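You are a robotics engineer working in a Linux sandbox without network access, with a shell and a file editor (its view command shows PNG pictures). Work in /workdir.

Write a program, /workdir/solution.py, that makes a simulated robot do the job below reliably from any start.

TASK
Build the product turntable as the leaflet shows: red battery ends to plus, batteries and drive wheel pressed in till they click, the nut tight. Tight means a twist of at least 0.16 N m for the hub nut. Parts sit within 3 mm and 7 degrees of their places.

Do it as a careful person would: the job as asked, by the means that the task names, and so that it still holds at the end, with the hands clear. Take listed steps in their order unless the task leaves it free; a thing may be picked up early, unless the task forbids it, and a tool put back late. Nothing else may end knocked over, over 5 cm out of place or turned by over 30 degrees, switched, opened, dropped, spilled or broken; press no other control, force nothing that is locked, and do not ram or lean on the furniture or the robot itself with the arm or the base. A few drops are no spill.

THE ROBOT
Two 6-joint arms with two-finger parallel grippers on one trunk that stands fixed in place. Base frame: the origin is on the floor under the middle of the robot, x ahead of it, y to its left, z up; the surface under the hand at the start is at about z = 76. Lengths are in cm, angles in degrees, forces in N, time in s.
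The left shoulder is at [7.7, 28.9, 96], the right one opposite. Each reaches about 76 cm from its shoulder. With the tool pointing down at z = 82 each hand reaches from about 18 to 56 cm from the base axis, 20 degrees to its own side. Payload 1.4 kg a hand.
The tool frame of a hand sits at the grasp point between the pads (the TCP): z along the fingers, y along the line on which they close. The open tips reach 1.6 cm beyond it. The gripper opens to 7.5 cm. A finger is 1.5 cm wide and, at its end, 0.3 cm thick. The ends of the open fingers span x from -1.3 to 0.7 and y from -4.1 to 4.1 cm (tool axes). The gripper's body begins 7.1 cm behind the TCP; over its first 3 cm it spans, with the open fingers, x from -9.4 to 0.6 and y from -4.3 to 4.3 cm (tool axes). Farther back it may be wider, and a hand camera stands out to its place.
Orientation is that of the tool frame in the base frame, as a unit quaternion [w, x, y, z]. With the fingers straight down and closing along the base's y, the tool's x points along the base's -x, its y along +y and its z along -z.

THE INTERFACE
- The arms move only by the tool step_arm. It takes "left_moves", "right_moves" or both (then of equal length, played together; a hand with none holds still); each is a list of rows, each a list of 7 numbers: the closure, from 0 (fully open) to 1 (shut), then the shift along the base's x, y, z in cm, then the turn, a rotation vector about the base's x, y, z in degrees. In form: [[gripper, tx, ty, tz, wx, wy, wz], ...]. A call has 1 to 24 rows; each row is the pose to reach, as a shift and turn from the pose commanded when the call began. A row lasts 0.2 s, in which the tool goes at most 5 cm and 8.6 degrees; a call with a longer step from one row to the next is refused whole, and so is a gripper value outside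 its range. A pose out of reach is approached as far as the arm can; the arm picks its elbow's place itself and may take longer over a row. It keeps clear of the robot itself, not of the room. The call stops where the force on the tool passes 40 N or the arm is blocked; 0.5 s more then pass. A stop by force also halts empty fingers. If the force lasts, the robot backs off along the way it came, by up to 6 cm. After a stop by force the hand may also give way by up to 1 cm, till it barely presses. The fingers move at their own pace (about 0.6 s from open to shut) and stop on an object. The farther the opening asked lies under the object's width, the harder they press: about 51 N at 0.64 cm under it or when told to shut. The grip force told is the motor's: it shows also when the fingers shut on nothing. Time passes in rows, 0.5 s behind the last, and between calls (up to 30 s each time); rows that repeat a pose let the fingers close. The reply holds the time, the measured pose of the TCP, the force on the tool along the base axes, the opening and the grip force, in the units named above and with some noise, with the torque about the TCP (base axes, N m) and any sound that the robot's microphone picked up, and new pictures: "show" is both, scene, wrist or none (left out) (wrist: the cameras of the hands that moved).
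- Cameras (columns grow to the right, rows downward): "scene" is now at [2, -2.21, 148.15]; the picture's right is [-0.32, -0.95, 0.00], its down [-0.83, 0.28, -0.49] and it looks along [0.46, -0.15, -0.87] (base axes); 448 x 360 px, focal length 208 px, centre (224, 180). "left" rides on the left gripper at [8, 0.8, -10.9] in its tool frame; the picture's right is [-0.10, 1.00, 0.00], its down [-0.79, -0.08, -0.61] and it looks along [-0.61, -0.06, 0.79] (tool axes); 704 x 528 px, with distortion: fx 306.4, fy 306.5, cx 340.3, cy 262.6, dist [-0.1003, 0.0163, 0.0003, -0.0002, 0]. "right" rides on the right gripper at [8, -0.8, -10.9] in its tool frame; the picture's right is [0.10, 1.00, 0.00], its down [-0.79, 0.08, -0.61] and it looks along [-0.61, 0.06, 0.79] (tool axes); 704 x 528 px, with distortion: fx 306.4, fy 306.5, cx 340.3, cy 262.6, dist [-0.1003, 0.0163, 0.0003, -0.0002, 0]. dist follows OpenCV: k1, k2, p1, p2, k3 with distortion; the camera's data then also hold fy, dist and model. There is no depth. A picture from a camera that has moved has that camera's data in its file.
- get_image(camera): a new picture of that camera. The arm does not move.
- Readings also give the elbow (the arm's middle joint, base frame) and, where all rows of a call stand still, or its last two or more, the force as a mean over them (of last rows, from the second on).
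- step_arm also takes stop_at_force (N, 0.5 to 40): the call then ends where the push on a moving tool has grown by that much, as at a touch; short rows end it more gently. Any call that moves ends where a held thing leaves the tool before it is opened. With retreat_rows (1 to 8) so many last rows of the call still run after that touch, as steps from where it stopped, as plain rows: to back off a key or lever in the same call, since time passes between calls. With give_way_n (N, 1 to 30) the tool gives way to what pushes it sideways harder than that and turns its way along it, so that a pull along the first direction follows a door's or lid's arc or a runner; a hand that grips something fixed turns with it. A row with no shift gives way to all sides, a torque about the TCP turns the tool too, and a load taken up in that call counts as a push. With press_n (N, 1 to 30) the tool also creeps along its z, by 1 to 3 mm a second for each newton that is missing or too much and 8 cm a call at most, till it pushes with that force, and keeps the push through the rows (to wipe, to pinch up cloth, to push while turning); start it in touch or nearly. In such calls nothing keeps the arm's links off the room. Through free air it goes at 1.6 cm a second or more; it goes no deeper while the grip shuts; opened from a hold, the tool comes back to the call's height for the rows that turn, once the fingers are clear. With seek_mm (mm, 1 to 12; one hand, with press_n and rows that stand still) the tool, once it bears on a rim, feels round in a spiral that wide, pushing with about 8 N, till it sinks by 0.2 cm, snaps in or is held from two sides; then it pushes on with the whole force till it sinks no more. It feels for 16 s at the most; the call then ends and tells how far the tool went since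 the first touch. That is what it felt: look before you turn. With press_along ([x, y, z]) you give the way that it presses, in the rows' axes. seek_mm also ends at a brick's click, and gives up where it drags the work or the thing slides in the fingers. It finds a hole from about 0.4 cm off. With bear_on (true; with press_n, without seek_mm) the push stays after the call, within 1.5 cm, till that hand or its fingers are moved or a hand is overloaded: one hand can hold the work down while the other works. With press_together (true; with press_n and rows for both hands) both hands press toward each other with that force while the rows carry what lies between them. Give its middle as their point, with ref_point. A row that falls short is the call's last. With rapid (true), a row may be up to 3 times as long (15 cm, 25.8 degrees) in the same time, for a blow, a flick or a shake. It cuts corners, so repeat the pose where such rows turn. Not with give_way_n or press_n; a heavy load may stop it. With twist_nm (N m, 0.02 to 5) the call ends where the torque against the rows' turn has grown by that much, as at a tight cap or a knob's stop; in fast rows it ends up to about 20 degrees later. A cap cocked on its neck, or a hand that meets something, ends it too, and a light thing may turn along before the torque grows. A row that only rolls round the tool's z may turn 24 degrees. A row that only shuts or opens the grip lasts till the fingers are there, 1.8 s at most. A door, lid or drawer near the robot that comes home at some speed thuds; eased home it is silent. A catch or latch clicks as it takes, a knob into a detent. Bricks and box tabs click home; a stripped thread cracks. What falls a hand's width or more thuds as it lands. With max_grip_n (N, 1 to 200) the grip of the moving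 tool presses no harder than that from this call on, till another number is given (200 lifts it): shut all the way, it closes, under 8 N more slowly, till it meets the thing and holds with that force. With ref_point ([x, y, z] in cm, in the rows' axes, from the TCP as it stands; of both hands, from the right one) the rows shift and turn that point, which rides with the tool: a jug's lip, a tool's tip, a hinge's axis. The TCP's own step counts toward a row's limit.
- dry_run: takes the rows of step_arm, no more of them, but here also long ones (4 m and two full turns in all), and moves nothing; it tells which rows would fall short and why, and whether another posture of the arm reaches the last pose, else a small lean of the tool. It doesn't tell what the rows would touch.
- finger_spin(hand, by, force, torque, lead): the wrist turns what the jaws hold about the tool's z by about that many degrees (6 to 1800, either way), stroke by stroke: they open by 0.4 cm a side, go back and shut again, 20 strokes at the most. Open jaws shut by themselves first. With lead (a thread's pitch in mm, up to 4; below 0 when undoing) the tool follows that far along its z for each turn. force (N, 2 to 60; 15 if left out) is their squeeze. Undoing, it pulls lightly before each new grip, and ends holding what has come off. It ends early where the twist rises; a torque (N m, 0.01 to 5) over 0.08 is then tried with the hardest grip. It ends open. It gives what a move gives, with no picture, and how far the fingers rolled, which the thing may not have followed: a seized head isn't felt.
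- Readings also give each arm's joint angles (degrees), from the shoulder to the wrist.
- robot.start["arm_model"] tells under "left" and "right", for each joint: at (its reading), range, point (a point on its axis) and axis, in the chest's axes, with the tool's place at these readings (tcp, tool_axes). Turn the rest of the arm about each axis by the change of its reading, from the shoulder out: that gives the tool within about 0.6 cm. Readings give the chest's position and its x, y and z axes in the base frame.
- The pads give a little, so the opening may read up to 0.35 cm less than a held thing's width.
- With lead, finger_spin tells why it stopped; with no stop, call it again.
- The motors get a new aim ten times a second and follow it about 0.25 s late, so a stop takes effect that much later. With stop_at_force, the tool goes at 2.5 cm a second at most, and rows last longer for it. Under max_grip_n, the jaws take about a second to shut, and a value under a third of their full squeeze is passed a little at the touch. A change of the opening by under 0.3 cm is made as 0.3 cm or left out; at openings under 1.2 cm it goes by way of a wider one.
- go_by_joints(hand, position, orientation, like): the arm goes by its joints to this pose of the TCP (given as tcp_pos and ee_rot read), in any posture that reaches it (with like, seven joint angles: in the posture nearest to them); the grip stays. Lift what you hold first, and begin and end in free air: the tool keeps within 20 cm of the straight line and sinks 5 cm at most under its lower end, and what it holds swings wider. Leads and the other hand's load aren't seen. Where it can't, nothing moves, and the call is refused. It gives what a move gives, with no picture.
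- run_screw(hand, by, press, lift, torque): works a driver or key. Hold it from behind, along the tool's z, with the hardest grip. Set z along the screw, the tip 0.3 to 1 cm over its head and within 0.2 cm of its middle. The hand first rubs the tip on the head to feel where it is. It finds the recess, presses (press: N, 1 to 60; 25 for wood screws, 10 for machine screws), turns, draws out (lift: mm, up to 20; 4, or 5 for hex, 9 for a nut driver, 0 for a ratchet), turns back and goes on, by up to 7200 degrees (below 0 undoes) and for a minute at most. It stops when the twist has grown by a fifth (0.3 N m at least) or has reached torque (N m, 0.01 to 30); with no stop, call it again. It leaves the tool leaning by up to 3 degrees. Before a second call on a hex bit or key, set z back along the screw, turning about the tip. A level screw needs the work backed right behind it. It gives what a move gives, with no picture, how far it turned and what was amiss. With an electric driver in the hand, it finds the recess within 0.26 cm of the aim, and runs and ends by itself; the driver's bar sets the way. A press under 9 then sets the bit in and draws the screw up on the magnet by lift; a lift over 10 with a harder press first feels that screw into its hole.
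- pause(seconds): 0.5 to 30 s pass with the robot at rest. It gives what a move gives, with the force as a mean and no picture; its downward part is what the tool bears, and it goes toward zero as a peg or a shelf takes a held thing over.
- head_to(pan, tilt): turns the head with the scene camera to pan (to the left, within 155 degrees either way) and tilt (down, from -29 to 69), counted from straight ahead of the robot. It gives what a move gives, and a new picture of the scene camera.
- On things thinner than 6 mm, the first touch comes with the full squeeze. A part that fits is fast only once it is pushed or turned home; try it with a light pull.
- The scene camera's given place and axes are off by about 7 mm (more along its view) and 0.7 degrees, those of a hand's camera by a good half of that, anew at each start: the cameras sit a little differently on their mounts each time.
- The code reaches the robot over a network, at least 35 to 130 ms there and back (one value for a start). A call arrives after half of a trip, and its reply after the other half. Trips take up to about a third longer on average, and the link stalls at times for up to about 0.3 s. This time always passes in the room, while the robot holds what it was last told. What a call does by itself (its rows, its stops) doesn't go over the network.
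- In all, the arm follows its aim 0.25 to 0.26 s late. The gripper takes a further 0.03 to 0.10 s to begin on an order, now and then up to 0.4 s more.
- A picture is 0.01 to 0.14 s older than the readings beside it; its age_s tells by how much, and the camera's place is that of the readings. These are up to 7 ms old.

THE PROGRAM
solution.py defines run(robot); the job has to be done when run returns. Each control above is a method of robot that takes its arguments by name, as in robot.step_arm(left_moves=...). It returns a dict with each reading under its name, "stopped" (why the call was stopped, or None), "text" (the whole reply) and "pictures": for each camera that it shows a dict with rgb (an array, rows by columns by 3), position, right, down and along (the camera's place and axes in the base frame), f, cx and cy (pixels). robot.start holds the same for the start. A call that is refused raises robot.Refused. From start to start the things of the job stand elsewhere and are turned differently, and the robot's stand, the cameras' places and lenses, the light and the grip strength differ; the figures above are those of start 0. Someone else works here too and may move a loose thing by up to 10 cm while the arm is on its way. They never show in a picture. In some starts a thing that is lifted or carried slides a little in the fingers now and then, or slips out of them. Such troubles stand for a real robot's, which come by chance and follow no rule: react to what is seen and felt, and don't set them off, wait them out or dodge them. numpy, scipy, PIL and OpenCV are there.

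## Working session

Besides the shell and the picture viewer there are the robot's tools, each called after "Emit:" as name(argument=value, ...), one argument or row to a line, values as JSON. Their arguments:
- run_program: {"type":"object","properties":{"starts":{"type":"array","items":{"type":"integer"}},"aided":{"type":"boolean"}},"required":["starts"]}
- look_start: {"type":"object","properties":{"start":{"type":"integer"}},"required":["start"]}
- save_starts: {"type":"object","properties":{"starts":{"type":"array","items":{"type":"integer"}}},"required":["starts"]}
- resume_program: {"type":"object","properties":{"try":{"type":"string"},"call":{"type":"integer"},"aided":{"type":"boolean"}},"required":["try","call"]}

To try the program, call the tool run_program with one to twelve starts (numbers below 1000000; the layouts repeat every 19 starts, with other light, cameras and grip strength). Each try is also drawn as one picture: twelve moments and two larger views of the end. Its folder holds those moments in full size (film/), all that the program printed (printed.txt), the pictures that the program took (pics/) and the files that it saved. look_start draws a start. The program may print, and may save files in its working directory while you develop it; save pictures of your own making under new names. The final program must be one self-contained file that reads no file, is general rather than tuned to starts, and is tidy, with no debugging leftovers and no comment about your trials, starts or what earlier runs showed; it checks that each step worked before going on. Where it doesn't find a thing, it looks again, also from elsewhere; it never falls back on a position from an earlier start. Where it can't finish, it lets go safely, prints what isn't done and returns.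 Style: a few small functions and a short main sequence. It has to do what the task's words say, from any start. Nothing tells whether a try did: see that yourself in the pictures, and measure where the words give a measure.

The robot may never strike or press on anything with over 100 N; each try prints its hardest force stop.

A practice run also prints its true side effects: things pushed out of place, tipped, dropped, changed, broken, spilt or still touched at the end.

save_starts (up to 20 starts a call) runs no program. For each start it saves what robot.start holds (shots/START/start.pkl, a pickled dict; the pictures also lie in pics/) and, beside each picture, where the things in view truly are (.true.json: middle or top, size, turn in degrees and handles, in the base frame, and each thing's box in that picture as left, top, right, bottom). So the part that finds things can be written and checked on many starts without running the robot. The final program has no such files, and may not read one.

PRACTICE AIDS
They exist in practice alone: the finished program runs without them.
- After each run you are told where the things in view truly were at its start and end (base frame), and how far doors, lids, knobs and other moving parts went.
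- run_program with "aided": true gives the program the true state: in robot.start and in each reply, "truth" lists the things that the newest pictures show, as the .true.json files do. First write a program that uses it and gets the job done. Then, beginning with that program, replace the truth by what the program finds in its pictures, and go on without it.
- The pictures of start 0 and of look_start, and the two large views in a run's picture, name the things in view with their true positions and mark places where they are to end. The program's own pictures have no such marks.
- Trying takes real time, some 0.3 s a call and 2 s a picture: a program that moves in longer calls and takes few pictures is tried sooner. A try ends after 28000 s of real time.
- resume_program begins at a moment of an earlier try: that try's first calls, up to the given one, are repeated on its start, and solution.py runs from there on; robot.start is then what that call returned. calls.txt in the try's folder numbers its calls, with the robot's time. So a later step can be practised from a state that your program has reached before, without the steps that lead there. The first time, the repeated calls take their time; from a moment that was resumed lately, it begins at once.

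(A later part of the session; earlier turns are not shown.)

```bash
cd /workdir && cat src/c_chain.py src/c_gripper.py src/d_models.py src/d_sorts.py
```

```text
# ---------------------------------------------------------------- the arms

JOINTS = [0, 1, 3, 4, 5, 6]


class Chain:
    """Forward and inverse kinematics of one arm: a turn, three parallel pitches, a wrist yaw and a roll."""

    def __init__(self, start, side):
        model, chest = start["arm_model"][side], np.array(start["chest position"])
        self.rest, self.limits = np.array(model["at"])[JOINTS], np.array(model["range"])[JOINTS]
        self.points, self.axes = np.array(model["point"])[JOINTS] + chest, unit(np.array(model["axis"])[JOINTS])
        self.tool = pose(model["tcp"] + chest, Rotation.from_matrix(np.array(model["tool_axes"]).T).as_matrix())
        self.foot = self.points[0]
        wrist = self.points[5] + self.axes[5] * ((self.points[4] - self.points[5]) @ self.axes[5])
        self.wrist_in_tool = apply(inv(self.tool), wrist)
        self.axes_in_tool = self.axes @ self.tool[:3, :3]
        out = np.cross(self.axes[1], Z)
        self.bearing = np.arctan2(out[1], out[0])
        self.links = np.diff([0] + [p[2] + 1j * ((p - self.foot) @ out) for p in (*self.points[1:4], wrist)])
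        self.yaw_axis = self.axes[4, 2] + 1j * (self.axes[4] @ out)
        self.limits[2, 0] = max(self.limits[2, 0], self.rest[2] - np.degrees(np.angle(self.links[2] / self.links[1])) + 14)
        self.hand = np.sign(self.axes[4] @ np.cross(self.axes[1], self.axes[5]))

    def forward(self, q):
        T = np.eye(4)
        for point, axis, turn in zip(self.points, self.axes, q - self.rest):
            R = rot(axis * turn)
            T = T @ pose(point - R @ point, R)
        return T @ self.tool

    def inverse(self, T):
        """Joint angles for one tool pose or a stack of them; the elbow is stretched where a pose is out of reach."""
        R = T[..., :3, :3]
        wrist = R @ self.wrist_in_tool + T[..., :3, 3] - self.foot * [1, 1, 0]
        out, roll_axis, carried = unit(wrist * [1, 1, 0]), R @ self.axes_in_tool[5], R @ self.axes_in_tool[4]
        across = np.cross(Z, out)
        yaw_axis = self.hand * unit(np.cross(across, roll_axis))
        pitch = np.angle((yaw_axis[..., 2] + 1j * dot(yaw_axis, out)) / self.yaw_axis)
        shoulder, upper, fore, hand = self.links
        span = wrist[..., 2] + 1j * dot(wrist, out) - hand * np.exp(1j * pitch) - shoulder
        cosine = (abs(span) ** 2 - abs(upper) ** 2 - abs(fore) ** 2) / (2 * abs(upper * fore))
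        elbow = np.arccos(np.clip(cosine, -1, 1)) - np.angle(fore / upper)
        lift = np.angle(span / (upper + fore * np.exp(1j * elbow)))
        turn = np.angle((out[..., 0] + 1j * out[..., 1]) * np.exp(-1j * self.bearing)) * self.axes[0, 2]
        yaw = -self.hand * (np.arcsin(dot(roll_axis, across)) - np.arcsin(self.axes[5] @ self.axes[1]))
        roll = np.arctan2(dot(np.cross(yaw_axis, carried), roll_axis), dot(yaw_axis, carried))
        return (self.rest + np.degrees(np.stack([turn, lift, elbow, pitch - lift - elbow, yaw, roll], -1)) + 180) % 360 - 180

    def room(self, q):
        """How many degrees these joint angles stay off the limits."""
        return np.minimum(q - self.limits[:, 0], self.limits[:, 1] - q).min(-1)


# ---------------------------------------------------------------- the gripper

DOWN = np.diag([-1.0, 1.0, -1.0])
TIP, TIP_HALF, OPEN = 1.6, 0.76, 7.5
# A finger's outline as its camera sees it, in tool axes, with y counted from the finger's inner face.
FINGER_OUTSIDE = np.array([[0.68, 0, 1.6], [0.68, 0.18, 1.6], [0.72, 0.28, 0.9], [0.71, 0.44, 0], [0.7, 0.53, -0.5], [0.73, 0.65, -1.2],
                           [0.73, 1.08, -2.2], [0.73, 1.5, -3.2]])
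FINGER_INSIDE = np.array([[-0.81, 0, 1.6], [-1.44, 0, 1], [-2.27, 0.02, 0], [-3.34, 0.1, -1.2], [-4.43, 0.17, -2.4]])
FINGER_ROOT = np.array([[-0.81, 0.2, 1.6], [0.73, 2.4, -5.4], [0.73, 0, -5.4], [-9, 0, -5.4], [-9, 2, -5.4]])
HAND_BLOCKS = np.array([[[-9.5, -4.8, -22], [1.5, 4.8, -5.6]], [[0, -3, -15], [10.5, 3, -9.3]]])


def closure_for(width):
    return float(np.clip(1 - width / OPEN, 0, 1))


def finger_points(points, width, side):
    return (points + Y * width / 2) * [1, side, 1]


def block_corners(block):
    return np.array(np.meshgrid(*block.T)).reshape(3, -1).T


def finger_edges(width):
    found = []
    for side in (1, -1):
        outside, inside = (finger_points(p, width, side) for p in (FINGER_OUTSIDE, FINGER_INSIDE))
        found.append(line_edge(*outside[:2], -Z, DARK, 0.05))
        found += [line_edge(a, b, -side * Y, DARK) for a, b in zip(outside[1:], outside[2:])]
        found += [line_edge(a, b, side * Y, DARK) for a, b in zip(inside, inside[1:])]
    return np.vstack(found)


def gripper_corners(width):
    finger = np.vstack([FINGER_OUTSIDE[[0, 1, 7]], FINGER_INSIDE[:1], FINGER_ROOT])
    return np.vstack([finger_points(finger, width, side) for side in (1, -1)] + [block_corners(b) for b in HAND_BLOCKS])


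def gripper_distance(points, width, opening):
    """About how far points in tool axes lie outside the hand while it closes from the opening to the width."""
    x, y, up = points[..., 0], abs(points[..., 1]), TIP - points[..., 2]
    outer = opening / 2 + np.interp(up, [0, 2.8, 7], [0.2, 0.66, 2.4])
    outside = np.stack([np.maximum(width / 2 - y, y - outer), np.maximum(x - TIP_HALF, -0.74 * (x + TIP_HALF + 0.92 * up)), np.maximum(-up, up - 9)])
    distance = norm(np.maximum(outside, 0), axis=0) + np.minimum(outside.max(0), 0)
    for low, high in HAND_BLOCKS:
        distance = np.minimum(distance, np.maximum(low - points, points - high).max(-1) - 0.5)
    return distance


# ---------------------------------------------------------------- the parts

# For each kind of face: how its edges stand out (None: they don't), and the tint that it passes by a threshold.
FACES = {"white": (WHITE, -YELLOW, -0.17), "steel": (ANY, -YELLOW, -0.19), "mirror": (ANY, -YELLOW, -0.5),
         "red": (RED, RED, 0.36), "yellow": (YELLOW, YELLOW, 0.46), "gold": (GOLD, YELLOW, 0.42), "teal": (TEAL, -RED, 0.06),
         "brass": (-RED, -RED, -0.55), "dot": (-YELLOW, ANY, -1), "hole": (DARK, ANY, -1), "plain": (ANY, ANY, -1), "unseen": (None, ANY, -1)}


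class Shape:
    """A solid of revolution about z. Its profile runs from the bottom to the top as (radius, height, the face that follows)."""

    def __init__(self, key_face, *profile):
        self.key_face = key_face
        self.profile = np.array([p[:2] for p in profile], float)
        self.faces = [p[2] for p in profile[:-1]]
        self.ways = unit(np.diff(self.profile, axis=0))
        self.radius, self.bottom, self.top = self.profile[:, 0].max(), self.profile[0, 1], self.profile[-1, 1]
        self.solids = [drum(a[0] - 0.03, a[1], b[1]) for a, b in zip(self.profile, self.profile[1:]) if a[0] == b[0]]
        self.points = np.vstack([ring(r, z, 0.9) for r, z in self.profile if r > 0])

    def resting_height(self, axis):
        """How far the shape's lowest point lies under its middle when its z points this way."""
        return (self.profile @ [norm(axis[:2]), -axis[2]]).max()

    def edges(self, eye):
        found = [e for i in range(len(self.faces)) for e in self._outline(i, eye)]
        found = np.vstack(found + [e for i in range(1, len(self.faces)) for e in self._circle(i, eye)])
        return found[~occluded(found[:, :3], eye, self.solids)]

    def _facing(self, i, points, eye):
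        return ((unit(points * [1, 1, 0]) * self.ways[i, 1] - Z * self.ways[i, 0]) * unit(eye - points)).sum(1)

    def _circle(self, i, eye):
        points = ring(*self.profile[i], 0.2)
        out = unit(points * [1, 1, 0])
        back, on = (out * r + Z * z for r, z in (-self.ways[i - 1], self.ways[i]))
        before, after = self._facing(i - 1, points, eye), self._facing(i, points, eye)
        below, above = (FACES[face][0] for face in self.faces[i - 1:i + 1])
        cases = [((before > 0) & (after <= 0), back, below), ((after > 0) & (before <= 0), on, above)]
        if self.faces[i - 1] != self.faces[i] and below is not None and above is not None:
            cases.append(((before > 0.15) & (after > 0.15), on, (above - below) / max(1, norm(above - below))))
        return [edge(points, np.cross(Z, out), way, colour)[seen] for seen, way, colour in cases if colour is not None]

    def _outline(self, i, eye):
        (r0, z0), (r1, z1), (dr, dz), colour = self.profile[i], self.profile[i + 1], self.ways[i], FACES[self.faces[i]][0]
        cosine = (r0 + dr * (eye[2] - z0) / max(dz, 1e-6)) / max(norm(eye[:2]), 1e-6)
        if colour is None or z1 - z0 < 0.25 or abs(cosine) > 0.98:
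            return []
        sides = [heading(np.degrees(np.arctan2(eye[1], eye[0]) + s * np.arccos(cosine))) for s in (1, -1)]
        return [line_edge(out * r0 + Z * z0, out * r1 + Z * z1, Z * dr - out * dz, colour, 0.16) for out in sides]

    def likeness(self, view, T):
        """From 0 to 1: how well the picture's colours suit the shape at T, and how much of it shows."""
        eye, passed, shown = apply(inv(T), view.T[:3, 3]), {}, []
        for i, face in enumerate(self.faces):
            a, b = self.profile[i:i + 2]
            if norm(b - a) > 0.3:
                points = np.vstack([ring(*(a + (b - a) * share), 0.3) for share in (0.3, 0.7)])
                uv = view.project(apply(T, points[(self._facing(i, points, eye) > 0.25) & ~occluded(points, eye, self.solids)]))
                shown += list(view.shows(uv))
                passed.setdefault(face, []).extend(np.log(view.sample(uv[view.shows(uv)]) + 15) @ FACES[face][1] > FACES[face][2])
        shares = [np.mean(p) / 0.75 for p in passed.values() if len(p) > 5]
        return min(shares + [1, len(passed[self.key_face]) / 8]) * min(1, np.sum(shown) / (0.75 * len(shown) + 1))


BATTERY = Shape("red", (0, -2.5, "plain"), (0.5, -2.5, "white"), (0.7, -2.48, "white"), (0.7, 1.0, "red"), (0.7, 2.38, "red"),
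                (0.5, 2.4, "unseen"), (0, 2.4))
MOTOR = Shape("gold", (0, -1.05, "unseen"), (1.24, -1.05, "mirror"), (1.24, 0.2, "gold"), (1.24, 0.93, "steel"), (1.18, 1.03, "steel"),
              (0.19, 1.03, "plain"), (0.19, 2.1, "plain"), (0, 2.25))
WHEEL = Shape("red", (0, -0.55, "brass"), (0.65, -0.55, "red"), (1.08, -0.55, "red"), (1.35, -0.28, "red"), (1.35, 0.28, "red"),
              (1.08, 0.55, "red"), (0.65, 0.55, "brass"), (0, 0.55))
ROLLER = Shape("yellow", (0, -0.9, "dot"), (0.3, -0.9, "yellow"), (0.88, -0.9, "yellow"), (1, -0.78, "yellow"), (1, 0.78, "yellow"),
               (0.88, 0.9, "yellow"), (0.3, 0.9, "dot"), (0, 0.9))
PLATTER = Shape("white", (0, -1.45, "white"), (8.5, -1.45, "white"), (8.5, -0.2, "white"), (2.1, -0.2, "unseen"), (2.1, 1.45, "unseen"),
                (0.8, 1.45, "white"), (0.63, 1.45, "hole"), (0, 1.45))
NUT = Shape("steel", (0, -0.75, "hole"), (0.42, -0.75, "steel"), (1.45, -0.75, "unseen"), (1.46, 0.68, "plain"), (1.45, 0.72, "steel"),
            (0.42, 0.75, "hole"), (0, 0.75))
PLINTH = Shape("teal", (0, -2.15, "teal"), (2.7, -2.15, "teal"), (2.7, 2.08, "teal"), (2.63, 2.15, "teal"), (0, 2.15))

BAYS = [pose([-1.2, y, 0]) for y in (2.71, -2.71)]
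POCKETS = [pose(heading(turn) * 6.01, rot(Z * turn)) for turn in (61.9, 180, -61.9)]
MOTOR_RING = X * 5.98


class Product:
    """The turntable's base with the parts fitted to it so far. Its x points the way of the batteries' plus ends."""

    def __init__(self):
        self.pose, self.fitted = None, []
        self.solids = [drum(0.6, 0, 6.3), drum(0.42, 0, 7.7)]
        edges = [circle_edge(Z * 2, 8.5, DARK, 0.36), circle_edge(Z * 2, 8.11, DARK, 0.36), circle_edge(Z * 7.9, 0.3, ANY),
                 circle_edge(MOTOR_RING + Z * 1.69, 1.27, DARK), circle_edge(MOTOR_RING + Z * 1.69, 1.6, LIGHT)]
        self.outer_rim = len(edges[0])
        blocks = [(T, 2.59, 2.92, -0.61, 0.61, 2.41) for T in BAYS]
        blocks += [(T, 1.49, 2.11, *y, 1.96) for T in BAYS for y in ((0.75, 1.06), (-1.06, -0.75))]
        blocks += [block for T in POCKETS for block in ((T, -1.32, 1.32, 1.11, 1.37, 3.52), (T, 1.05, 1.32, -1.11, 1.11, 2.93))]
        for T, *sizes, top in blocks:
            for side in (T, T @ turned(Z * 180)):
                self.solids.append(box(*sizes, 0, top, side))
                edges.append(placed(side, rectangle_edge(*sizes, top, LIGHT)))
        for T in BAYS:
            edges += [placed(T, rectangle_edge(-2.3, 0.72, -0.56, 0.56, 1.25, WHITE)), placed(T, rectangle_edge(0.72, 2.3, -0.51, 0.51, 1.25, RED))]
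        self.solids += [box(-1.32, 1.32, -1.37, 1.37, 0, 2.5, T) for T in POCKETS]
        self.bare_edges = np.vstack(edges)
        self.bare_points = np.vstack([self.bare_edges[::2, :3]] + [ring(0.6, z, 1) for z in np.arange(2, 8.5, 0.98)])

    def edges(self, eye):
        found, solids = self.bare_edges, self.solids + [s for shape, T in self.fitted for s in solids_at(T, shape.solids)]
        near_rim = (np.arange(len(found)) < self.outer_rim) & (((eye - found[:, :3]) * found[:, 6:9]).sum(1) < 0)
        found = np.vstack([found[~near_rim]] + [placed(T, shape.edges(apply(inv(T), eye))) for shape, T in self.fitted if shape is PLATTER])
        return found[~occluded(found[:, :3], eye, solids)]

    def points(self):
        return apply(self.pose, np.vstack([self.bare_points] + [apply(T, shape.points) for shape, T in self.fitted]))


# ---------------------------------------------------------------- how each kind of part is found, held and fitted

# The patch of colour by which a part is first noticed: where it lies along the part's axis and over the table, and how far off it may lead.
Mark = namedtuple("Mark", "colour radius offset height slide least candidates")
Grip = namedtuple("Grip", "T width side cost")
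Kind = namedtuple("Kind", "name shape mark postures grips rests reversible squeeze", defaults=[200])
UPRIGHT, HEAD_FIRST, FOOT_FIRST, BY_ENDS = np.eye(4), turned(Y * 90), turned(Y * -90), turned(X * 90)


def grips(side, width, depth, leans, shifts=(0,), cost=0):
    """Tool poses in a part's axes that come from one side, with the fingertips' lowest corner depth beyond the part's middle."""
    found = []
    for lean in sorted({sign * lean for lean in leans for sign in (1, -1)}):
        R, sign = rot(Y * lean) @ DOWN, -1 if lean > 0 else 1
        corner = X * sign * -max(0.3, TIP_HALF - abs(lean) / 60) - Z * depth
        for shift in shifts:
            found.append(Grip(side @ pose(corner + X * shift - R @ [sign * TIP_HALF, 0, TIP], R), width, side, cost + abs(shift)))
    return found


def flat(step, circle=360):
    return [heading(turn) for turn in range(0, circle, step)]


BATTERIES = Kind("battery", BATTERY, Mark(RED, 0.7, 1.7, 0.7, 0.5, 0.08, 6), flat(15),
                 [g for side in (HEAD_FIRST, FOOT_FIRST) for g in grips(side, 1.4, 0.42, (0, 10, 20, 30), (0, 0.4, -0.4))]
                 + grips(BY_ENDS, 5.0, 0.45, (0,), cost=2), flat(30), False)
MOTORS = Kind("motor", MOTOR, Mark(GOLD, 0.6, 0.55, 1.2, 1.4, 0.08, 8), [Z] + flat(24),
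              grips(UPRIGHT, 2.5, -0.15, (0, 12, 24, 35)) + grips(UPRIGHT, 2.5, 0.4, (0, 12, 24, 35))
              + [g for side in (HEAD_FIRST, FOOT_FIRST) for g in grips(side, 2.5, 0.6, (0, 12, 24, 35))], [Z] + flat(45), False)
WHEELS = Kind("drive wheel", WHEEL, Mark(RED, 1.4, 0, 0.55, 0.8, 0.06, 5), [Z], grips(UPRIGHT, 2.7, 0.3, (0, 8, 16, 24, 32)), [Z], True)
ROLLERS = Kind("roller", ROLLER, Mark(YELLOW, 1.0, 0, 1.0, 0.5, 0.08, 7), [Z] + flat(20, 180),
               grips(BY_ENDS, 1.8, 0.35, (0,)) + grips(UPRIGHT, 2.0, 0.45, (0, 12, 24, 35), cost=1)
               + grips(HEAD_FIRST, 2.0, 0.55, (0, 12, 24, 35), cost=1), flat(30, 180), True)
PLATTERS = Kind("platter", PLATTER, Mark(WHITE, 8.5, 0, 1.45, 4, 0.08, 2), [Z], grips(UPRIGHT, 4.2, -0.1, (0, 8, 16, 24, 32)), [Z], False)
NUTS = Kind("hub nut", NUT, Mark(DARK, 0.42, 0.75, 1.4, 0.8, 0.14, 14), [Z] + [unit(Z + 0.55 * way) for way in flat(60)],
            grips(UPRIGHT, 2.95, 0.4, (0, 8, 16, 24, 32)), [Z], True)
PLINTHS = Kind("plinth", PLINTH, Mark(TEAL, 2.7, 0, 2.15, 2.5, 0.08, 3), [Z], grips(UPRIGHT, 5.4, 0, (0, 10, 20, 30, 40)), [Z], False)
# The parts in the order in which they are told apart: the plainest to see first.
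PARTS = [PLATTERS, PLINTHS, WHEELS, BATTERIES, BATTERIES, ROLLERS, ROLLERS, ROLLERS, MOTORS, NUTS]


class Part:
    def __init__(self, kind):
        self.kind, self.shape, self.pose = kind, kind.shape, None

    def points(self):
        return apply(self.pose, self.shape.points)
```

```bash
cd /workdir && cat src/e_find.py src/f_arm.py
```

```text
# ---------------------------------------------------------------- finding things

Sighting = namedtuple("Sighting", "T quality view")


def from_above(view, centre, reach, z, step):
    """The picture laid out on the level z around a centre: points, log colours, and which of them show."""
    steps = np.arange(-reach, reach, step)
    points = np.stack([*np.meshgrid(centre[0] + steps, centre[1] + steps), np.full((len(steps),) * 2, z)], -1)
    local = apply(inv(view.T), points)
    uv = view.pixels(local)
    steep = np.minimum(local[..., 2], view.T[2, 3] - z) > 0.5 * norm(local, axis=2)
    return points, np.log(view.sample(uv) + 15), view.shows(uv) & steep


def spots(view, colour, radius, z, centre, reach, count):
    """The places on the level z where a patch of this colour and radius stands out most."""
    step = np.clip(radius / 4, 0.2, 0.6)
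    points, colours, shown = from_above(view, centre, reach, z, step)
    size, shown = radius / step, shown.astype(np.float32)
    tint = (colours @ colour).astype(np.float32) * shown
    near, far = (cv2.GaussianBlur(tint, (0, 0), s * size) / (cv2.GaussianBlur(shown, (0, 0), s * size) + 1e-4) for s in (0.6, 1.3))
    strength = (near - far) * shown
    peaks = (strength == cv2.dilate(strength, np.ones((int(2 * size) + 3,) * 2))) & (strength > 0.04)
    order = np.argsort(-strength[peaks])[:count]
    return points[peaks][order], strength[peaks][order]


def ranked(view, model, guesses, reach):
    """The guesses, each slid over the picture by up to reach cm to where it suits best; the most promising first."""
    scored = []
    for T in guesses:
        pixels = reach * view.f[0] / norm(T[:3, 3] - view.T[:3, 3])
        shift, score = best_shift(view, T, model(apply(inv(T), view.T[:3, 3])), 2 * round(pixels / 2 + 0.5))
        scored.append((score, slid(view, T, shift)))
    return [T for score, T in sorted(scored, key=lambda entry: -entry[0]) if score > 0.2]


def best_of(fits):
    return max(fits, key=lambda fit: fit[1], default=(None, 0.0))


def fit_part(views, shape, T, slack, **options):
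    T, quality = fit_pose(views, shape.edges, T, slack, **options)
    return T, quality * max(shape.likeness(view, T) for view in views)


def sightings(view, kind, centre, reach):
    """What looks like this kind of part near a centre."""
    found, mark = [], kind.mark
    for spot, strength in zip(*spots(view, mark.colour, mark.radius, LEVEL + mark.height, centre, reach, mark.candidates)):
        if strength > mark.least:
            ray = unit(spot - view.T[:3, 3])
            marks = [spot + ray * (LEVEL + kind.shape.resting_height(axis) + mark.offset * axis[2] - spot[2]) / ray[2] for axis in kind.postures]
            guesses = ranked(view, kind.shape.edges, [along(p - mark.offset * axis, axis) for p, axis in zip(marks, kind.postures)], mark.slide)
            found.append(best_of(fit_part([view], kind.shape, T, [0.3, 0.3, 0.3, 6, 6, 6], reaches=(4, 3, 2))
                                 for T in guesses[:3] if kind.shape.likeness(view, T) > 0.3))
    return [Sighting(T, quality, view) for T, quality in found if quality > 0.25]


def firmness(sighting):
    """A sighting fixes a place well across its ray and poorly along it."""
    ray = unit((sighting.T - sighting.view.T)[:3, 3])
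    return np.eye(3) - 0.7 * np.outer(ray, ray)


def off_ray(sighting, point):
    return norm(firmness(sighting) @ (sighting.T[:3, 3] - point))


def agreed(sighting, others, shape):
    """How well the other sightings bear this one out, and its pose moved to where their rays meet."""
    point = sighting.T[:3, 3]
    for _ in range(2):
        near = sorted((s for s in others if s is sighting or off_ray(s, point) < 0.9 + shape.radius / 4), key=lambda s: -s.quality)
        weights = [firmness(s) @ firmness(s) * s.quality ** 2 for s in near]
        point = np.linalg.solve(sum(weights), sum(W @ s.T[:3, 3] for W, s in zip(weights, near)))
    return sum(s.quality for s in near[:3]) + sighting.quality, pose(point, sighting.T[:3, :3])


def fused(seen, shape):
    """One pose for sightings of a part, and its quality. Each view is turned by what it takes for its ray to meet the others."""
    point = agreed(seen[0], seen, shape)[1][:3, 3]
    for sighting in seen:
        eye = sighting.view.T[:3, 3]
        sighting.view.T = pose(eye, swing(sighting.T[:3, 3] - eye, point - eye) @ sighting.view.T[:3, :3])
    return best_of(fit_part([s.view for s in seen], shape, pose(point, T[:3, :3]), [0.3, 0.3, 0.3, 8, 8, 8], reaches=(4, 3, 2, 2)) for T, _, _ in seen)


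def base_spots(view, centre, reach):
    """The places of discs as large as the base that are darker than what lies all around them, the clearest first."""
    scored = []
    for point in spots(view, DARK, 8.5, LEVEL + 1.5, centre, reach, 6)[0]:
        inside, outside = (view.project(point + np.vstack([ring(r, 0, 1) for r in radii])) for radii in ((3, 5, 7), (11.5,)))
        inside, outside = (np.log(view.sample(uv[view.shows(uv)]) + 15) @ DARK for uv in (inside, outside))
        if min(len(inside), len(outside)) > 20 and abs(point - centre)[:2].max() < reach - 1:
            scored.append((np.median(inside) - np.percentile(outside, 75), point - Z * 1.5))
    return [point for score, point in sorted(scored, key=lambda entry: -entry[0]) if score > 0.15]


def find_base(view, product, guesses, reach):
    """The base's pose in a hand camera's picture, and the quality of that fit."""
    guesses = [moved(T, (T - view.T)[:3, 3] * farther) for T in guesses for farther in (0, 0.05, -0.05)]
    fit = None, 0.0
    for T in ranked(view, product.edges, guesses, reach)[:4]:
        if fit[1] < 0.7:
            T, quality = fit_pose([view], product.edges, T, [2, 2, 2, 6, 6, 6], (6, 6, 4, 3, 2, 2))
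            fit = best_of([fit, (T, quality * min(1, in_picture(view, T, product.edges(apply(inv(T), view.T[:3, 3])))[2].sum() / 250))])
    return fit


def search_base(view, product, centre, reach):
    spots = base_spots(view, centre, reach)[:2]
    return find_base(view, product, [pose(spot, rot(Z * turn)) for spot in spots for turn in range(0, 360, 8)], 1.8)


# ---------------------------------------------------------------- moving an arm

STICTION = np.array([0.35, 0.9, 0.7, 0.6, 0.6, 0.5])  # degrees that a joint's command leads before the joint follows
FREE_AIR = LEVEL + 10
LEANS = sorted(range(-50, 51), key=abs)


class Trouble(Exception):
    """A step did not work."""


class Arm:
    """One arm. Its poses are true ones: what the motors read, corrected by the arm's calibration."""

    def __init__(self, robot, side):
        self.robot, self.side, self.chain = robot, side, Chain(robot.start, side)
        self.sign = 1 if side == "left" else -1
        self.errors, self.sag, self.gains = np.zeros(9), np.zeros(6), np.ones(3)
        self.closure, self.load, self.other, self.seen = 0.0, np.zeros((0, 3)), None, []
        self.note(robot.start)
        self.aim = self.chain.inverse(self.read)
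        self.mount = inv(self.read) @ View(robot.start["pictures"][side]).T

    def note(self, reply):
        w, *xyz = reply[self.side + "_ee_rot"]
        self.read = pose(reply[self.side + "_tcp_pos"], Rotation.from_quat([*xyz, w]).as_matrix())
        self.reply, self.width = reply, reply[self.side + "_width"]

    def true(self, q, errors=None):
        errors = self.errors if errors is None else errors
        return moved(self.chain.forward(q + errors[:6]), errors[6:])

    def joints(self, T):
        return self.chain.inverse(moved(T, -self.errors[6:])) - self.errors[:6]

    @property
    def q(self):
        return self.chain.inverse(self.read)

    @property
    def pose(self):
        return self.true(self.q)

    def step(self, path, **options):
        """One call that leads the command through these joint angles."""
        start, poses = self.chain.forward(self.aim), [self.chain.forward(q) for q in path]
        rows = [[self.closure, *(T - start)[:3, 3].tolist(), *rotvec(T @ inv(start)).tolist()] for T in poses]
        self.note(self.robot.step_arm(**{self.side + "_moves": rows}, **options))
        cut_short = self.reply["stopped"] or "out of reach" in self.reply["text"]
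        self.aim = self.q + self.sag if cut_short or "press_n" in options else path[-1]
        if cut_short and not options.keys() & {"press_n", "stop_at_force", "twist_nm"}:
            raise Trouble(f"the {self.side} arm was stopped: {self.reply['stopped'] or 'out of reach'}")

    def follow(self, stops, pace=3.0):
        """Go through these joint angles at no more than pace cm a row."""
        path = [self.aim]
        for q in stops:
            count = 1
            while True:
                part = np.linspace(path[-1], q, count + 1)
                poses = [self.chain.forward(p) for p in part]
                size = max(max(norm(g[:3]) / pace, norm(g[3:]) / 8) for g in map(gap, poses, poses[1:]))
                if size <= 1:
                    break
                count = max(count + 1, int(count * size))
            path += list(part[1:])
        for first in range(1, len(path), 24):
            self.step(path[first:first + 24])

    def within_limits(self, T):
        """Joint angles that bring the tool to T, leaning as little as the joints' limits allow."""
        across = unit(np.cross(Z, T[:3, 3] - self.chain.foot))
        q = self.joints(np.array([pose(T[:3, 3], rot(across * lean) @ T[:3, :3]) for lean in LEANS]))
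        pitches = np.minimum(q - self.chain.limits[:, 0], self.chain.limits[:, 1] - q)[:, 1:4].min(1)
        return q[np.minimum(pitches, 3).argmax()].clip(*(self.chain.limits + [3, -3]).T)

    def lift_needed(self, T):
        return max(0, FREE_AIR - apply(T, np.vstack([gripper_corners(self.width), self.load]))[:, 2].min())

    def travel(self, goal, opening=None):
        """Go to a pose by way of the free air above the work."""
        start = self.pose
        self.closure = self.closure if opening is None else closure_for(opening)
        rise, fall = ([moved(T, Z * z) for z in np.linspace(0, self.lift_needed(T), 1 + int(np.ceil(self.lift_needed(T) / 3)))] for T in (start, goal))
        across = [self.true(q) for q in np.linspace(self.within_limits(rise[-1]), self.within_limits(fall[-1]), 2 + int(norm(gap(start, goal)) / 25))]
        stops = rise[1:] + [moved(T, Z * self.lift_needed(T)) for T in across[1:-1]] + fall[::-1]
        self.follow([self.within_limits(T) + self.sag for T in stops])

    def park(self):
        goal = pose([26, 45 * self.sign, 98], DOWN)
        if norm((self.pose - goal)[:3, 3]) > 4:
            self.travel(goal)

    def turning(self, T, shift):
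        """The way that each joint turns when the tool at T is shifted."""
        return np.where(self.joints(moved(T, 0.3 * unit(shift))) - self.joints(T) > -0.02, 1, -1)

    def settle(self, T, up, tolerance):
        """Come to rest at T from above, again and again until the sticking joints land within the tolerance."""
        goal, lead = self.joints(T), 0.6 * STICTION * self.turning(T, -up)
        above = self.joints(moved(T, 0.5 * up))
        for attempt in range(8):
            self.follow([q + self.sag for q in (above - 4 * lead, above - 4 * lead, above - lead, (above + goal) / 2 + lead, goal + lead)])
            miss = (self.pose - T)[:3, 3]
            self.sag += (goal - self.q) * (0.9 if attempt == 0 or norm(miss) > 0.3 else 0.45)
            if norm(np.cross(miss, up)) < tolerance * (1 + attempt / 6) and abs(miss @ up) < 0.2:
                return

    def slide(self, shift, pace=0.7):
        """Go along a straight line, carrying on where the command stands."""
        start, lead = self.pose, self.aim - self.q
        count = int(np.ceil(norm(shift) / pace))
        self.follow([self.within_limits(moved(start, shift * (i + 1) / count)) + lead for i in range(count)])

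    def rise(self, shift):
        """Go along a straight line against the last move."""
        command = self.q + self.sag + 0.6 * STICTION * self.turning(self.pose, shift)
        start, lead, count = self.pose, command - self.q, int(np.ceil(norm(shift)))
        self.follow([self.within_limits(moved(start, shift * (i + 1) / count)) + lead for i in range(count)])

    def set_opening(self, width, **options):
        self.closure = closure_for(width)
        self.step([self.aim] * 2, **options)

    def push(self, shift, pace=0.35):
        """Lead the command on in a straight line. In touch, the soft arm presses with about 4 N for each cm that it leads."""
        start, count = self.true(self.aim), int(np.ceil(norm(shift) / pace))
        self.follow([self.within_limits(moved(start, shift * (i + 1) / count)) for i in range(count)])
        return self.reply.get("heard", "")

    def lead(self, way):
        """How many cm the command lies beyond the tool."""
        return (self.true(self.aim - self.sag) - self.pose)[:3, 3] @ way

    def look(self):
        view = View(self.robot.get_image(camera=self.side)["pictures"][self.side], self.gains)
        view.arm, view.q, view.width = self, self.q, self.width
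        return self.place_view(view)

    def place_view(self, view):
        """Give a view of this hand's camera its calibrated pose, and mask the gripper in it."""
        tool = self.true(view.q)
        view.T, view.hidden[:] = tool @ self.mount, 0
        for side in (1, -1):
            for piece in ([FINGER_OUTSIDE[:6], FINGER_INSIDE[:4]], [FINGER_OUTSIDE[5:], FINGER_INSIDE[3:], FINGER_ROOT[1:]]):
                view.hide(apply(tool, finger_points(np.vstack(piece), view.width, side)))
        view.hide(apply(tool, block_corners(np.array([[-9.5, -6, -9], [1, 6, -5.4]]))))
        return view

    def costs(self, poses, obstacles, floor, width, opening, lift=0):
        """How awkward each pose is for this arm: leaning, near a joint's limit, or close to things. Infinite where it can't be taken."""
        lean = angle(poses[:, :3, 2], -Z)
        room = self.chain.room(self.joints(np.array([poses, moved(poses, Z * lift), moved(poses, -poses[:, :3, 2] * min(lift, 3))]))).min(0)
        cost = np.where((lean < 50) & (room > 4), (lean / 30) ** 2 + (np.maximum(14 - room, 0) / 8) ** 2, np.inf)
        usable = np.flatnonzero(np.isfinite(cost))
        if len(usable):
            R, p = poses[usable, :3, :3], poses[usable, :3, 3]
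            corners = gripper_corners(opening)
            height = (R[:, 2] @ corners.T + p[:, 2:] - np.where(corners[:, 2] > 0, floor - 0.25, LEVEL + 1.2)).min(1)
            near = obstacles[norm(obstacles - p.mean(0), axis=1) < 19 + norm(p - p.mean(0), axis=1).max()]
            local = ((near - p[:, None]) @ R).astype(np.float32)
            clearance = np.minimum(gripper_distance(local, width, opening).min(1, initial=9), height)
            cost[usable] += np.where(clearance > -0.15, (np.maximum(0.55 - clearance, 0) / 0.2) ** 2, np.inf)
        return cost

    def vantage(self, target, wish, distance, obstacles, floor):
        """The cost and pose of the best place from which the camera sees a target over the fingertips, looking about along wish."""
        turns = np.array([rot(Z * yaw) @ rot(Y * pitch) @ DOWN for yaw in range(-180, 180, 12) for pitch in (12, 0, -10, -20, -30, -40)])
        sight, reaches = turns @ unit([-0.36, 0, 1]), np.array([1, 1.2, 1.45, 1.75, 2.1])
        poses = np.array([pose(target - s * distance * r - R @ self.mount[:3, 3], R) for r in reaches for R, s in zip(turns, sight)])
        cost = self.costs(poses, obstacles + Z * 1.5, floor, OPEN, OPEN) + np.add.outer(8 * (reaches - 1), (angle(sight, wish) / 15) ** 2).ravel()
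        return cost.min(), poses[cost.argmin()]
```

```bash
cd /workdir && cat src/g_calibrate.py src/h_bench.py src/i_plan.py src/j_handle.py
```

```text
# ---------------------------------------------------------------- calibration

ERROR_SPREAD = np.array([1, 1, 1, 3, 1.5, 3, 0.15, 0.15, 0.15])
SIGHTING_SPREAD = np.array([0.08, 0.08, 0.08, 0.25, 0.25, 0.25])


def calibrate_camera(arm, views):
    """Find where the camera truly sits from the open fingers in its pictures."""
    outline = finger_edges(OPEN)
    for view in views:
        view.T, view.hidden[:] = arm.mount, 0
    guesses = [pose(T[:3, 3]) for view in views[:3] for T in ranked(view, lambda eye: outline, [np.eye(4)], 1.3)]
    T, quality = best_of(fit_pose(views, lambda eye: outline, T, [0.5] * 3 + [0.02] * 3, (8, 6, 4, 3, 2)) for T in guesses)
    if quality < 0.4:
        raise Trouble(f"the {arm.side} camera doesn't make out its fingers")
    arm.mount = inv(T) @ arm.mount


def calibrate_joints(arms):
    """Find the joints' offsets with which all that the arms have seen shows one level base. Returns that base's pose."""
    arms = [arm for arm in arms if arm.seen]
    q, T = arms[0].seen[0]
    first = arms[0].true(q) @ T
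    first = pose([*first[:2, 3], LEVEL], rot(Z * np.degrees(np.arctan2(first[1, 0], first[0, 0]))))

    def base(x):
        return nudged(first, [*x[:3], 0, 0, x[3]])

    def misfit(x):
        errors = x[4:].reshape(-1, 9)
        misses = [gap(base(x), arm.true(q, e) @ T) for arm, e in zip(arms, errors) for q, T in arm.seen]
        return np.r_[(misses / SIGHTING_SPREAD).ravel(), (errors / ERROR_SPREAD).ravel(), x[2] / 0.15]

    x = least_squares(misfit, np.r_[np.zeros(4), *(arm.errors for arm in arms)], loss="soft_l1", f_scale=2, max_nfev=30).x
    for arm, errors in zip(arms, x[4:].reshape(-1, 9)):
        arm.errors = errors
    return base(x)


def calibrate(arm, views, product, centre):
    """Calibrate an arm, its camera's place and its colours from views of the base."""
    calibrate_camera(arm, views)
    arm.seen, colours = [], {}
    for view in views + views:
        arm.place_view(view)
        if view not in colours:
            T, quality = (search_base(view, product, centre, 18) if product.pose is None
                          else find_base(view, product, [product.pose], 2 if arm.seen else 5))
            if quality > 0.6:
                arm.seen.append((view.q, inv(arm.true(view.q)) @ T))
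                uv = view.project(apply(T, np.vstack([ring(r, 1.5, 0.3) for r in np.arange(1, 7.6, 0.5)])))
                colours[view] = view.sample(uv[view.shows(uv)]).mean(0)
                product.pose = calibrate_joints([arm.other, arm])
    misses = [norm(gap(product.pose, arm.true(q) @ T)[:3]) for q, T in arm.seen]
    log('calibrated', arm.side, arm.errors, np.array(misses))
    if len(misses) < 2 or np.median(misses) > 0.5:
        raise Trouble(f"the {arm.side} camera doesn't see the base well enough")
    gains = 60 / np.median(list(colours.values()), axis=0)
    arm.gains = arm.gains * gains
    for view in views:
        view.smooth *= gains.astype(np.float32)


# ---------------------------------------------------------------- knowing where things are

# What each camera looks at in a survey, as an offset from the base (mirrored for the right arm), and by how much it turns for it.
SURVEY = [((0, 0), 0), ((-2, 2), 55), ((-2, 2), -55), ((-9, 16), 0), ((5, 20), 0), ((15, 6), 0)]


class Bench:
    """The arms, the product, and the parts that still lie about."""

    def __init__(self, robot):
        self.robot, self.product = robot, Product()
        self.arms = left, right = Arm(robot, "left"), Arm(robot, "right")
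        left.other, right.other = right, left
        self.loose, self.views, self.failures = [Part(kind) for kind in PARTS], [], []

    def obstacles(self, but=None):
        return np.vstack([self.product.points()] + [part.points() for part in self.loose if part is not but and part.pose is not None])

    def spot_base(self):
        """Places where the head's camera sees something like the base."""
        for arm in self.arms:
            arm.park()
        view = View(self.robot.head_to(pan=0, tilt=55)["pictures"]["scene"])
        return base_spots(view, np.array([48, 0, LEVEL]), 28)

    def look_around(self, arm, centre, plan):
        arm.other.park()
        views = []
        for (x, y), turn in plan:
            target = centre + [x, y * arm.sign, 1]
            wish = rot(Z * turn) @ unit((target - arm.chain.foot) * [1, 1, 0]) * 0.5 - Z
            cost, T = arm.vantage(target, wish, 27, np.zeros((0, 3)), FREE_AIR + 1)
            if np.isfinite(cost):
                arm.travel(T, OPEN)
                views.append(arm.look())
        return views

    def set_up(self):
        """Find the base, calibrate both arms on it and find the parts."""
        centre = self.spot_base()[0]
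        for arm in sorted(self.arms, key=lambda arm: norm(arm.chain.foot - centre)):
            views = self.look_around(arm, centre, SURVEY)
            calibrate(arm, views, self.product, centre)
            self.views += views
        self.find_parts([view.arm.place_view(view) for view in self.views], self.loose)

    def find_parts(self, views, parts):
        """Give each of these parts the free place at which the views agree best that one of its kind lies."""
        centre, seen = self.product.pose[:3, 3], {}
        for part in parts:
            part.pose = None
        for part in parts:
            kind = part.kind
            if kind.name not in seen:
                seen[kind.name] = [s for view in views for s in sightings(view, kind, centre, 42)]
            free = [s for s in seen[kind.name] if not self.is_taken(s)]
            support, T = max((agreed(s, free, kind.shape) for s in free), key=lambda entry: entry[0], default=(0, None))
            part.pose = T if support > 0.9 else None

    def is_taken(self, sighting):
        """Whether a sighting falls on the base or on a part that is known already."""
        known = [(part.pose, part.shape) for part in self.loose if part.pose is not None]
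        return norm((sighting.T - self.product.pose)[:2, 3]) < 7.5 or any(off_ray(sighting, T[:3, 3]) < max(1.4, shape.radius - 1) for T, shape in known)

    def see_base(self, view):
        T, quality = find_base(view, self.product, [self.product.pose], 1.5)
        log('base', quality, None if T is None else gap(self.product.pose, T))
        if quality < 0.5:
            raise Trouble("the base isn't where it was")
        self.product.pose = T

    def inspect(self, arm, part):
        """Look at a part closely from two sides."""
        arm.other.park()
        kind, seen = part.kind, []
        for turn in (-45, 45):
            target = part.pose[:3, 3]
            wish = rot(Z * turn) @ unit((target - arm.chain.foot) * [1, 1, 0]) * 0.55 - Z
            cost, T = arm.vantage(target, wish, 17 + 0.8 * kind.shape.radius, self.obstacles(), target[2] + 2)
            arm.travel(T, OPEN)
            found = [s for s in sightings(arm.look(), kind, target, 5 + kind.shape.radius) if off_ray(s, target) < 2.5]
            log('inspect', kind.name, cost, [(s.T[:3, 3], s.T[:3, 2], round(s.quality, 2)) for s in found])
            seen += sorted(found, key=lambda s: off_ray(s, target) / 5 - s.quality)[:1]
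        part.pose, quality = fused(seen, kind.shape)
        log('fused', part.pose[:3, 3], part.pose[:3, 2], quality)


# ---------------------------------------------------------------- choosing arm and grip

ROOM = 0.9  # how much wider than a part the fingers open for it
Carry = namedtuple("Carry", "arm grip start end")


def alike(kind, T):
    """The poses in which a part looks as it does at T."""
    up = T[2, :3]
    T = T @ turned(Z * np.degrees(np.arctan2(up[1], up[0])))
    return np.array([T @ turned(X * flip) @ turned(Z * turn) for flip in (0, 180)[:1 + kind.reversible] for turn in range(0, 360, 10)])


def holds(arms, kind, T, obstacles, lift=3):
    """For each arm and grip: the lowest cost of holding a part at T that way, and the part's pose for it."""
    poses, floor = alike(kind, T), T[2, 3] - kind.shape.resting_height(T[:3, 2])
    costs = np.array([arm.costs(poses @ grip.T, obstacles, floor, grip.width, grip.width + ROOM, lift) + grip.cost / 2
                      for arm in arms for grip in kind.grips])
    return costs.min(1), poses[costs.argmin(1)]


def plan(arms, kind, start, end, hover, rests, obstacles):
    """The first carry of the easiest way from start to end, which may lead over resting places; and whether it is the whole way."""
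    places = [holds(arms, kind, start, obstacles), holds(arms, kind, end, obstacles, hover + 0.5)]
    if (places[0][0] + places[1][0]).min() > 6:
        places += [holds(arms, kind, T, obstacles) for T in rests()]
    costs = np.array([cost for cost, _ in places])
    steps = np.array([(cost + costs).min(1) for cost in costs]) + 6
    left = steps[:, 1] * (np.arange(len(places)) != 1) if np.isfinite(steps[1, 1]) else None
    if left is None:
        raise Trouble(f"no arm reaches the place of the {kind.name}")
    for _ in range(3):
        left = np.minimum(left, (steps + left).min(1))
    to = 1 + np.argmin((steps[0] + left)[1:])
    if not np.isfinite(left[0]):
        raise Trouble(f"no arm can take the {kind.name} to its place")
    way = np.argmin(costs[0] + costs[to])
    log('plan', kind.name, 'to', to, 'arm', arms[way // len(kind.grips)].side, 'grip', way % len(kind.grips), costs[0][way], costs[to][way], 'total', left[0])
    return Carry(arms[way // len(kind.grips)], kind.grips[way % len(kind.grips)], places[0][1][way], places[to][1][way]), to == 1


# ---------------------------------------------------------------- taking and carrying a part

def backed(T, distance):
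    return T @ pose(-Z * distance)


def refit(view, shape, T, slide, slack):
    """The pose of a shape that lies within about slide cm of T in the picture, and the quality of that fit."""
    guesses = [T] + ranked(view, shape.edges, [T], slide)
    return best_of(fit_part([view], shape, guess, slack, prior=guess, reaches=(4, 3, 2, 2)) for guess in guesses)


class Hand:
    """An arm at work on one part."""

    def __init__(self, bench, part, carry):
        self.bench, self.part, self.shape = bench, part, part.shape
        self.arm, self.grip, self.hold = carry.arm, carry.grip, None
        part.pose = carry.start

    def see_part(self):
        T, quality = refit(self.arm.look(), self.shape, self.part.pose, 1.0, [0.2, 0.2, 0.2, 1.5, 1.5, 1.5])
        log('see_part', quality, (T - self.part.pose)[:3, 3], angle(T[:3, 2], self.part.pose[:3, 2]))
        if quality < 0.35:
            raise Trouble(f"the {self.part.kind.name} isn't where it was")
        self.part.pose = T
        return T @ self.grip.T

    def take(self):
        arm, grip = self.arm, self.grip
        arm.other.park()
        arm.travel(backed(self.part.pose @ grip.T, 5), grip.width + ROOM)
        goal = self.see_part()
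        arm.settle(backed(goal, 2.8), -goal[:3, 2], 0.15)
        goal = self.see_part()
        arm.slide((goal - arm.pose)[:3, 3])
        goal = self.see_part()
        log('at part', gap(goal, arm.pose))
        seen = inv(arm.pose) @ self.part.pose
        arm.set_opening(0, max_grip_n=self.part.kind.squeeze)
        log('width', arm.width, grip.width, arm.reply[arm.side + '_grip_force'])
        self.hold = pose(seen[:3, 3] * [1, 0, 1], grip.T[:3, :3].T)
        self.check_width()
        arm.load = apply(self.hold, self.shape.points)
        arm.rise(Z * 4)
        self.see_hold(arm.look())

    def check_width(self):
        if not -0.55 < self.arm.width - self.grip.width < 0.25:
            raise Trouble(f"the {self.part.kind.name} isn't held as it should be")

    def see_hold(self, view):
        """Find how the part sits in the fingers, and mask it in the view."""
        self.check_width()
        tool, closing = self.arm.pose, abs(self.hold[1, :3])
        gripper, view.hidden = view.hidden, np.zeros_like(view.hidden)
        T, quality = refit(view, self.shape, tool @ self.hold, 0.8, np.r_[0.2 - 0.15 * closing, 0.5 + 2 * closing])
        log('hold', quality, gap(self.hold, inv(tool) @ T), (inv(tool) @ T)[:3, 3])
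        self.hold, self.part.pose, view.hidden = inv(tool) @ T, T, gripper
        view.hide(self.part.points())

    def bring(self, seat, hover):
        """Bring the part to hover cm over its seat in the base, as the hand's camera sees both."""
        arm, product = self.arm, self.bench.product
        arm.travel(product.pose @ moved(seat, Z * (hover + 2)) @ inv(self.hold))
        for attempt in range(6):
            view = arm.look()
            self.see_hold(view)
            if self.shape is not PLATTER:
                self.bench.see_base(view)
            miss = (inv(product.pose) @ self.part.pose - moved(seat, Z * hover))[:3]
            log('miss', miss[:, 3], np.degrees(miss[:, 2]))
            if norm(miss[:2, 3]) < 0.07 + 0.02 * attempt and abs(miss[2, 3]) < 0.3 and norm(miss[:, 2]) < 0.04:
                return
            arm.settle(product.pose @ moved(seat, Z * hover) @ inv(self.hold), product.pose[:3, 2], 0.06)
        raise Trouble(f"the {self.part.kind.name} doesn't come to rest over its place")

    def let_go(self):
        self.arm.set_opening(self.grip.width + 0.6)
        self.arm.load = np.zeros((0, 3))
        self.arm.rise(-self.arm.pose[:3, 2] * 3.5)
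```

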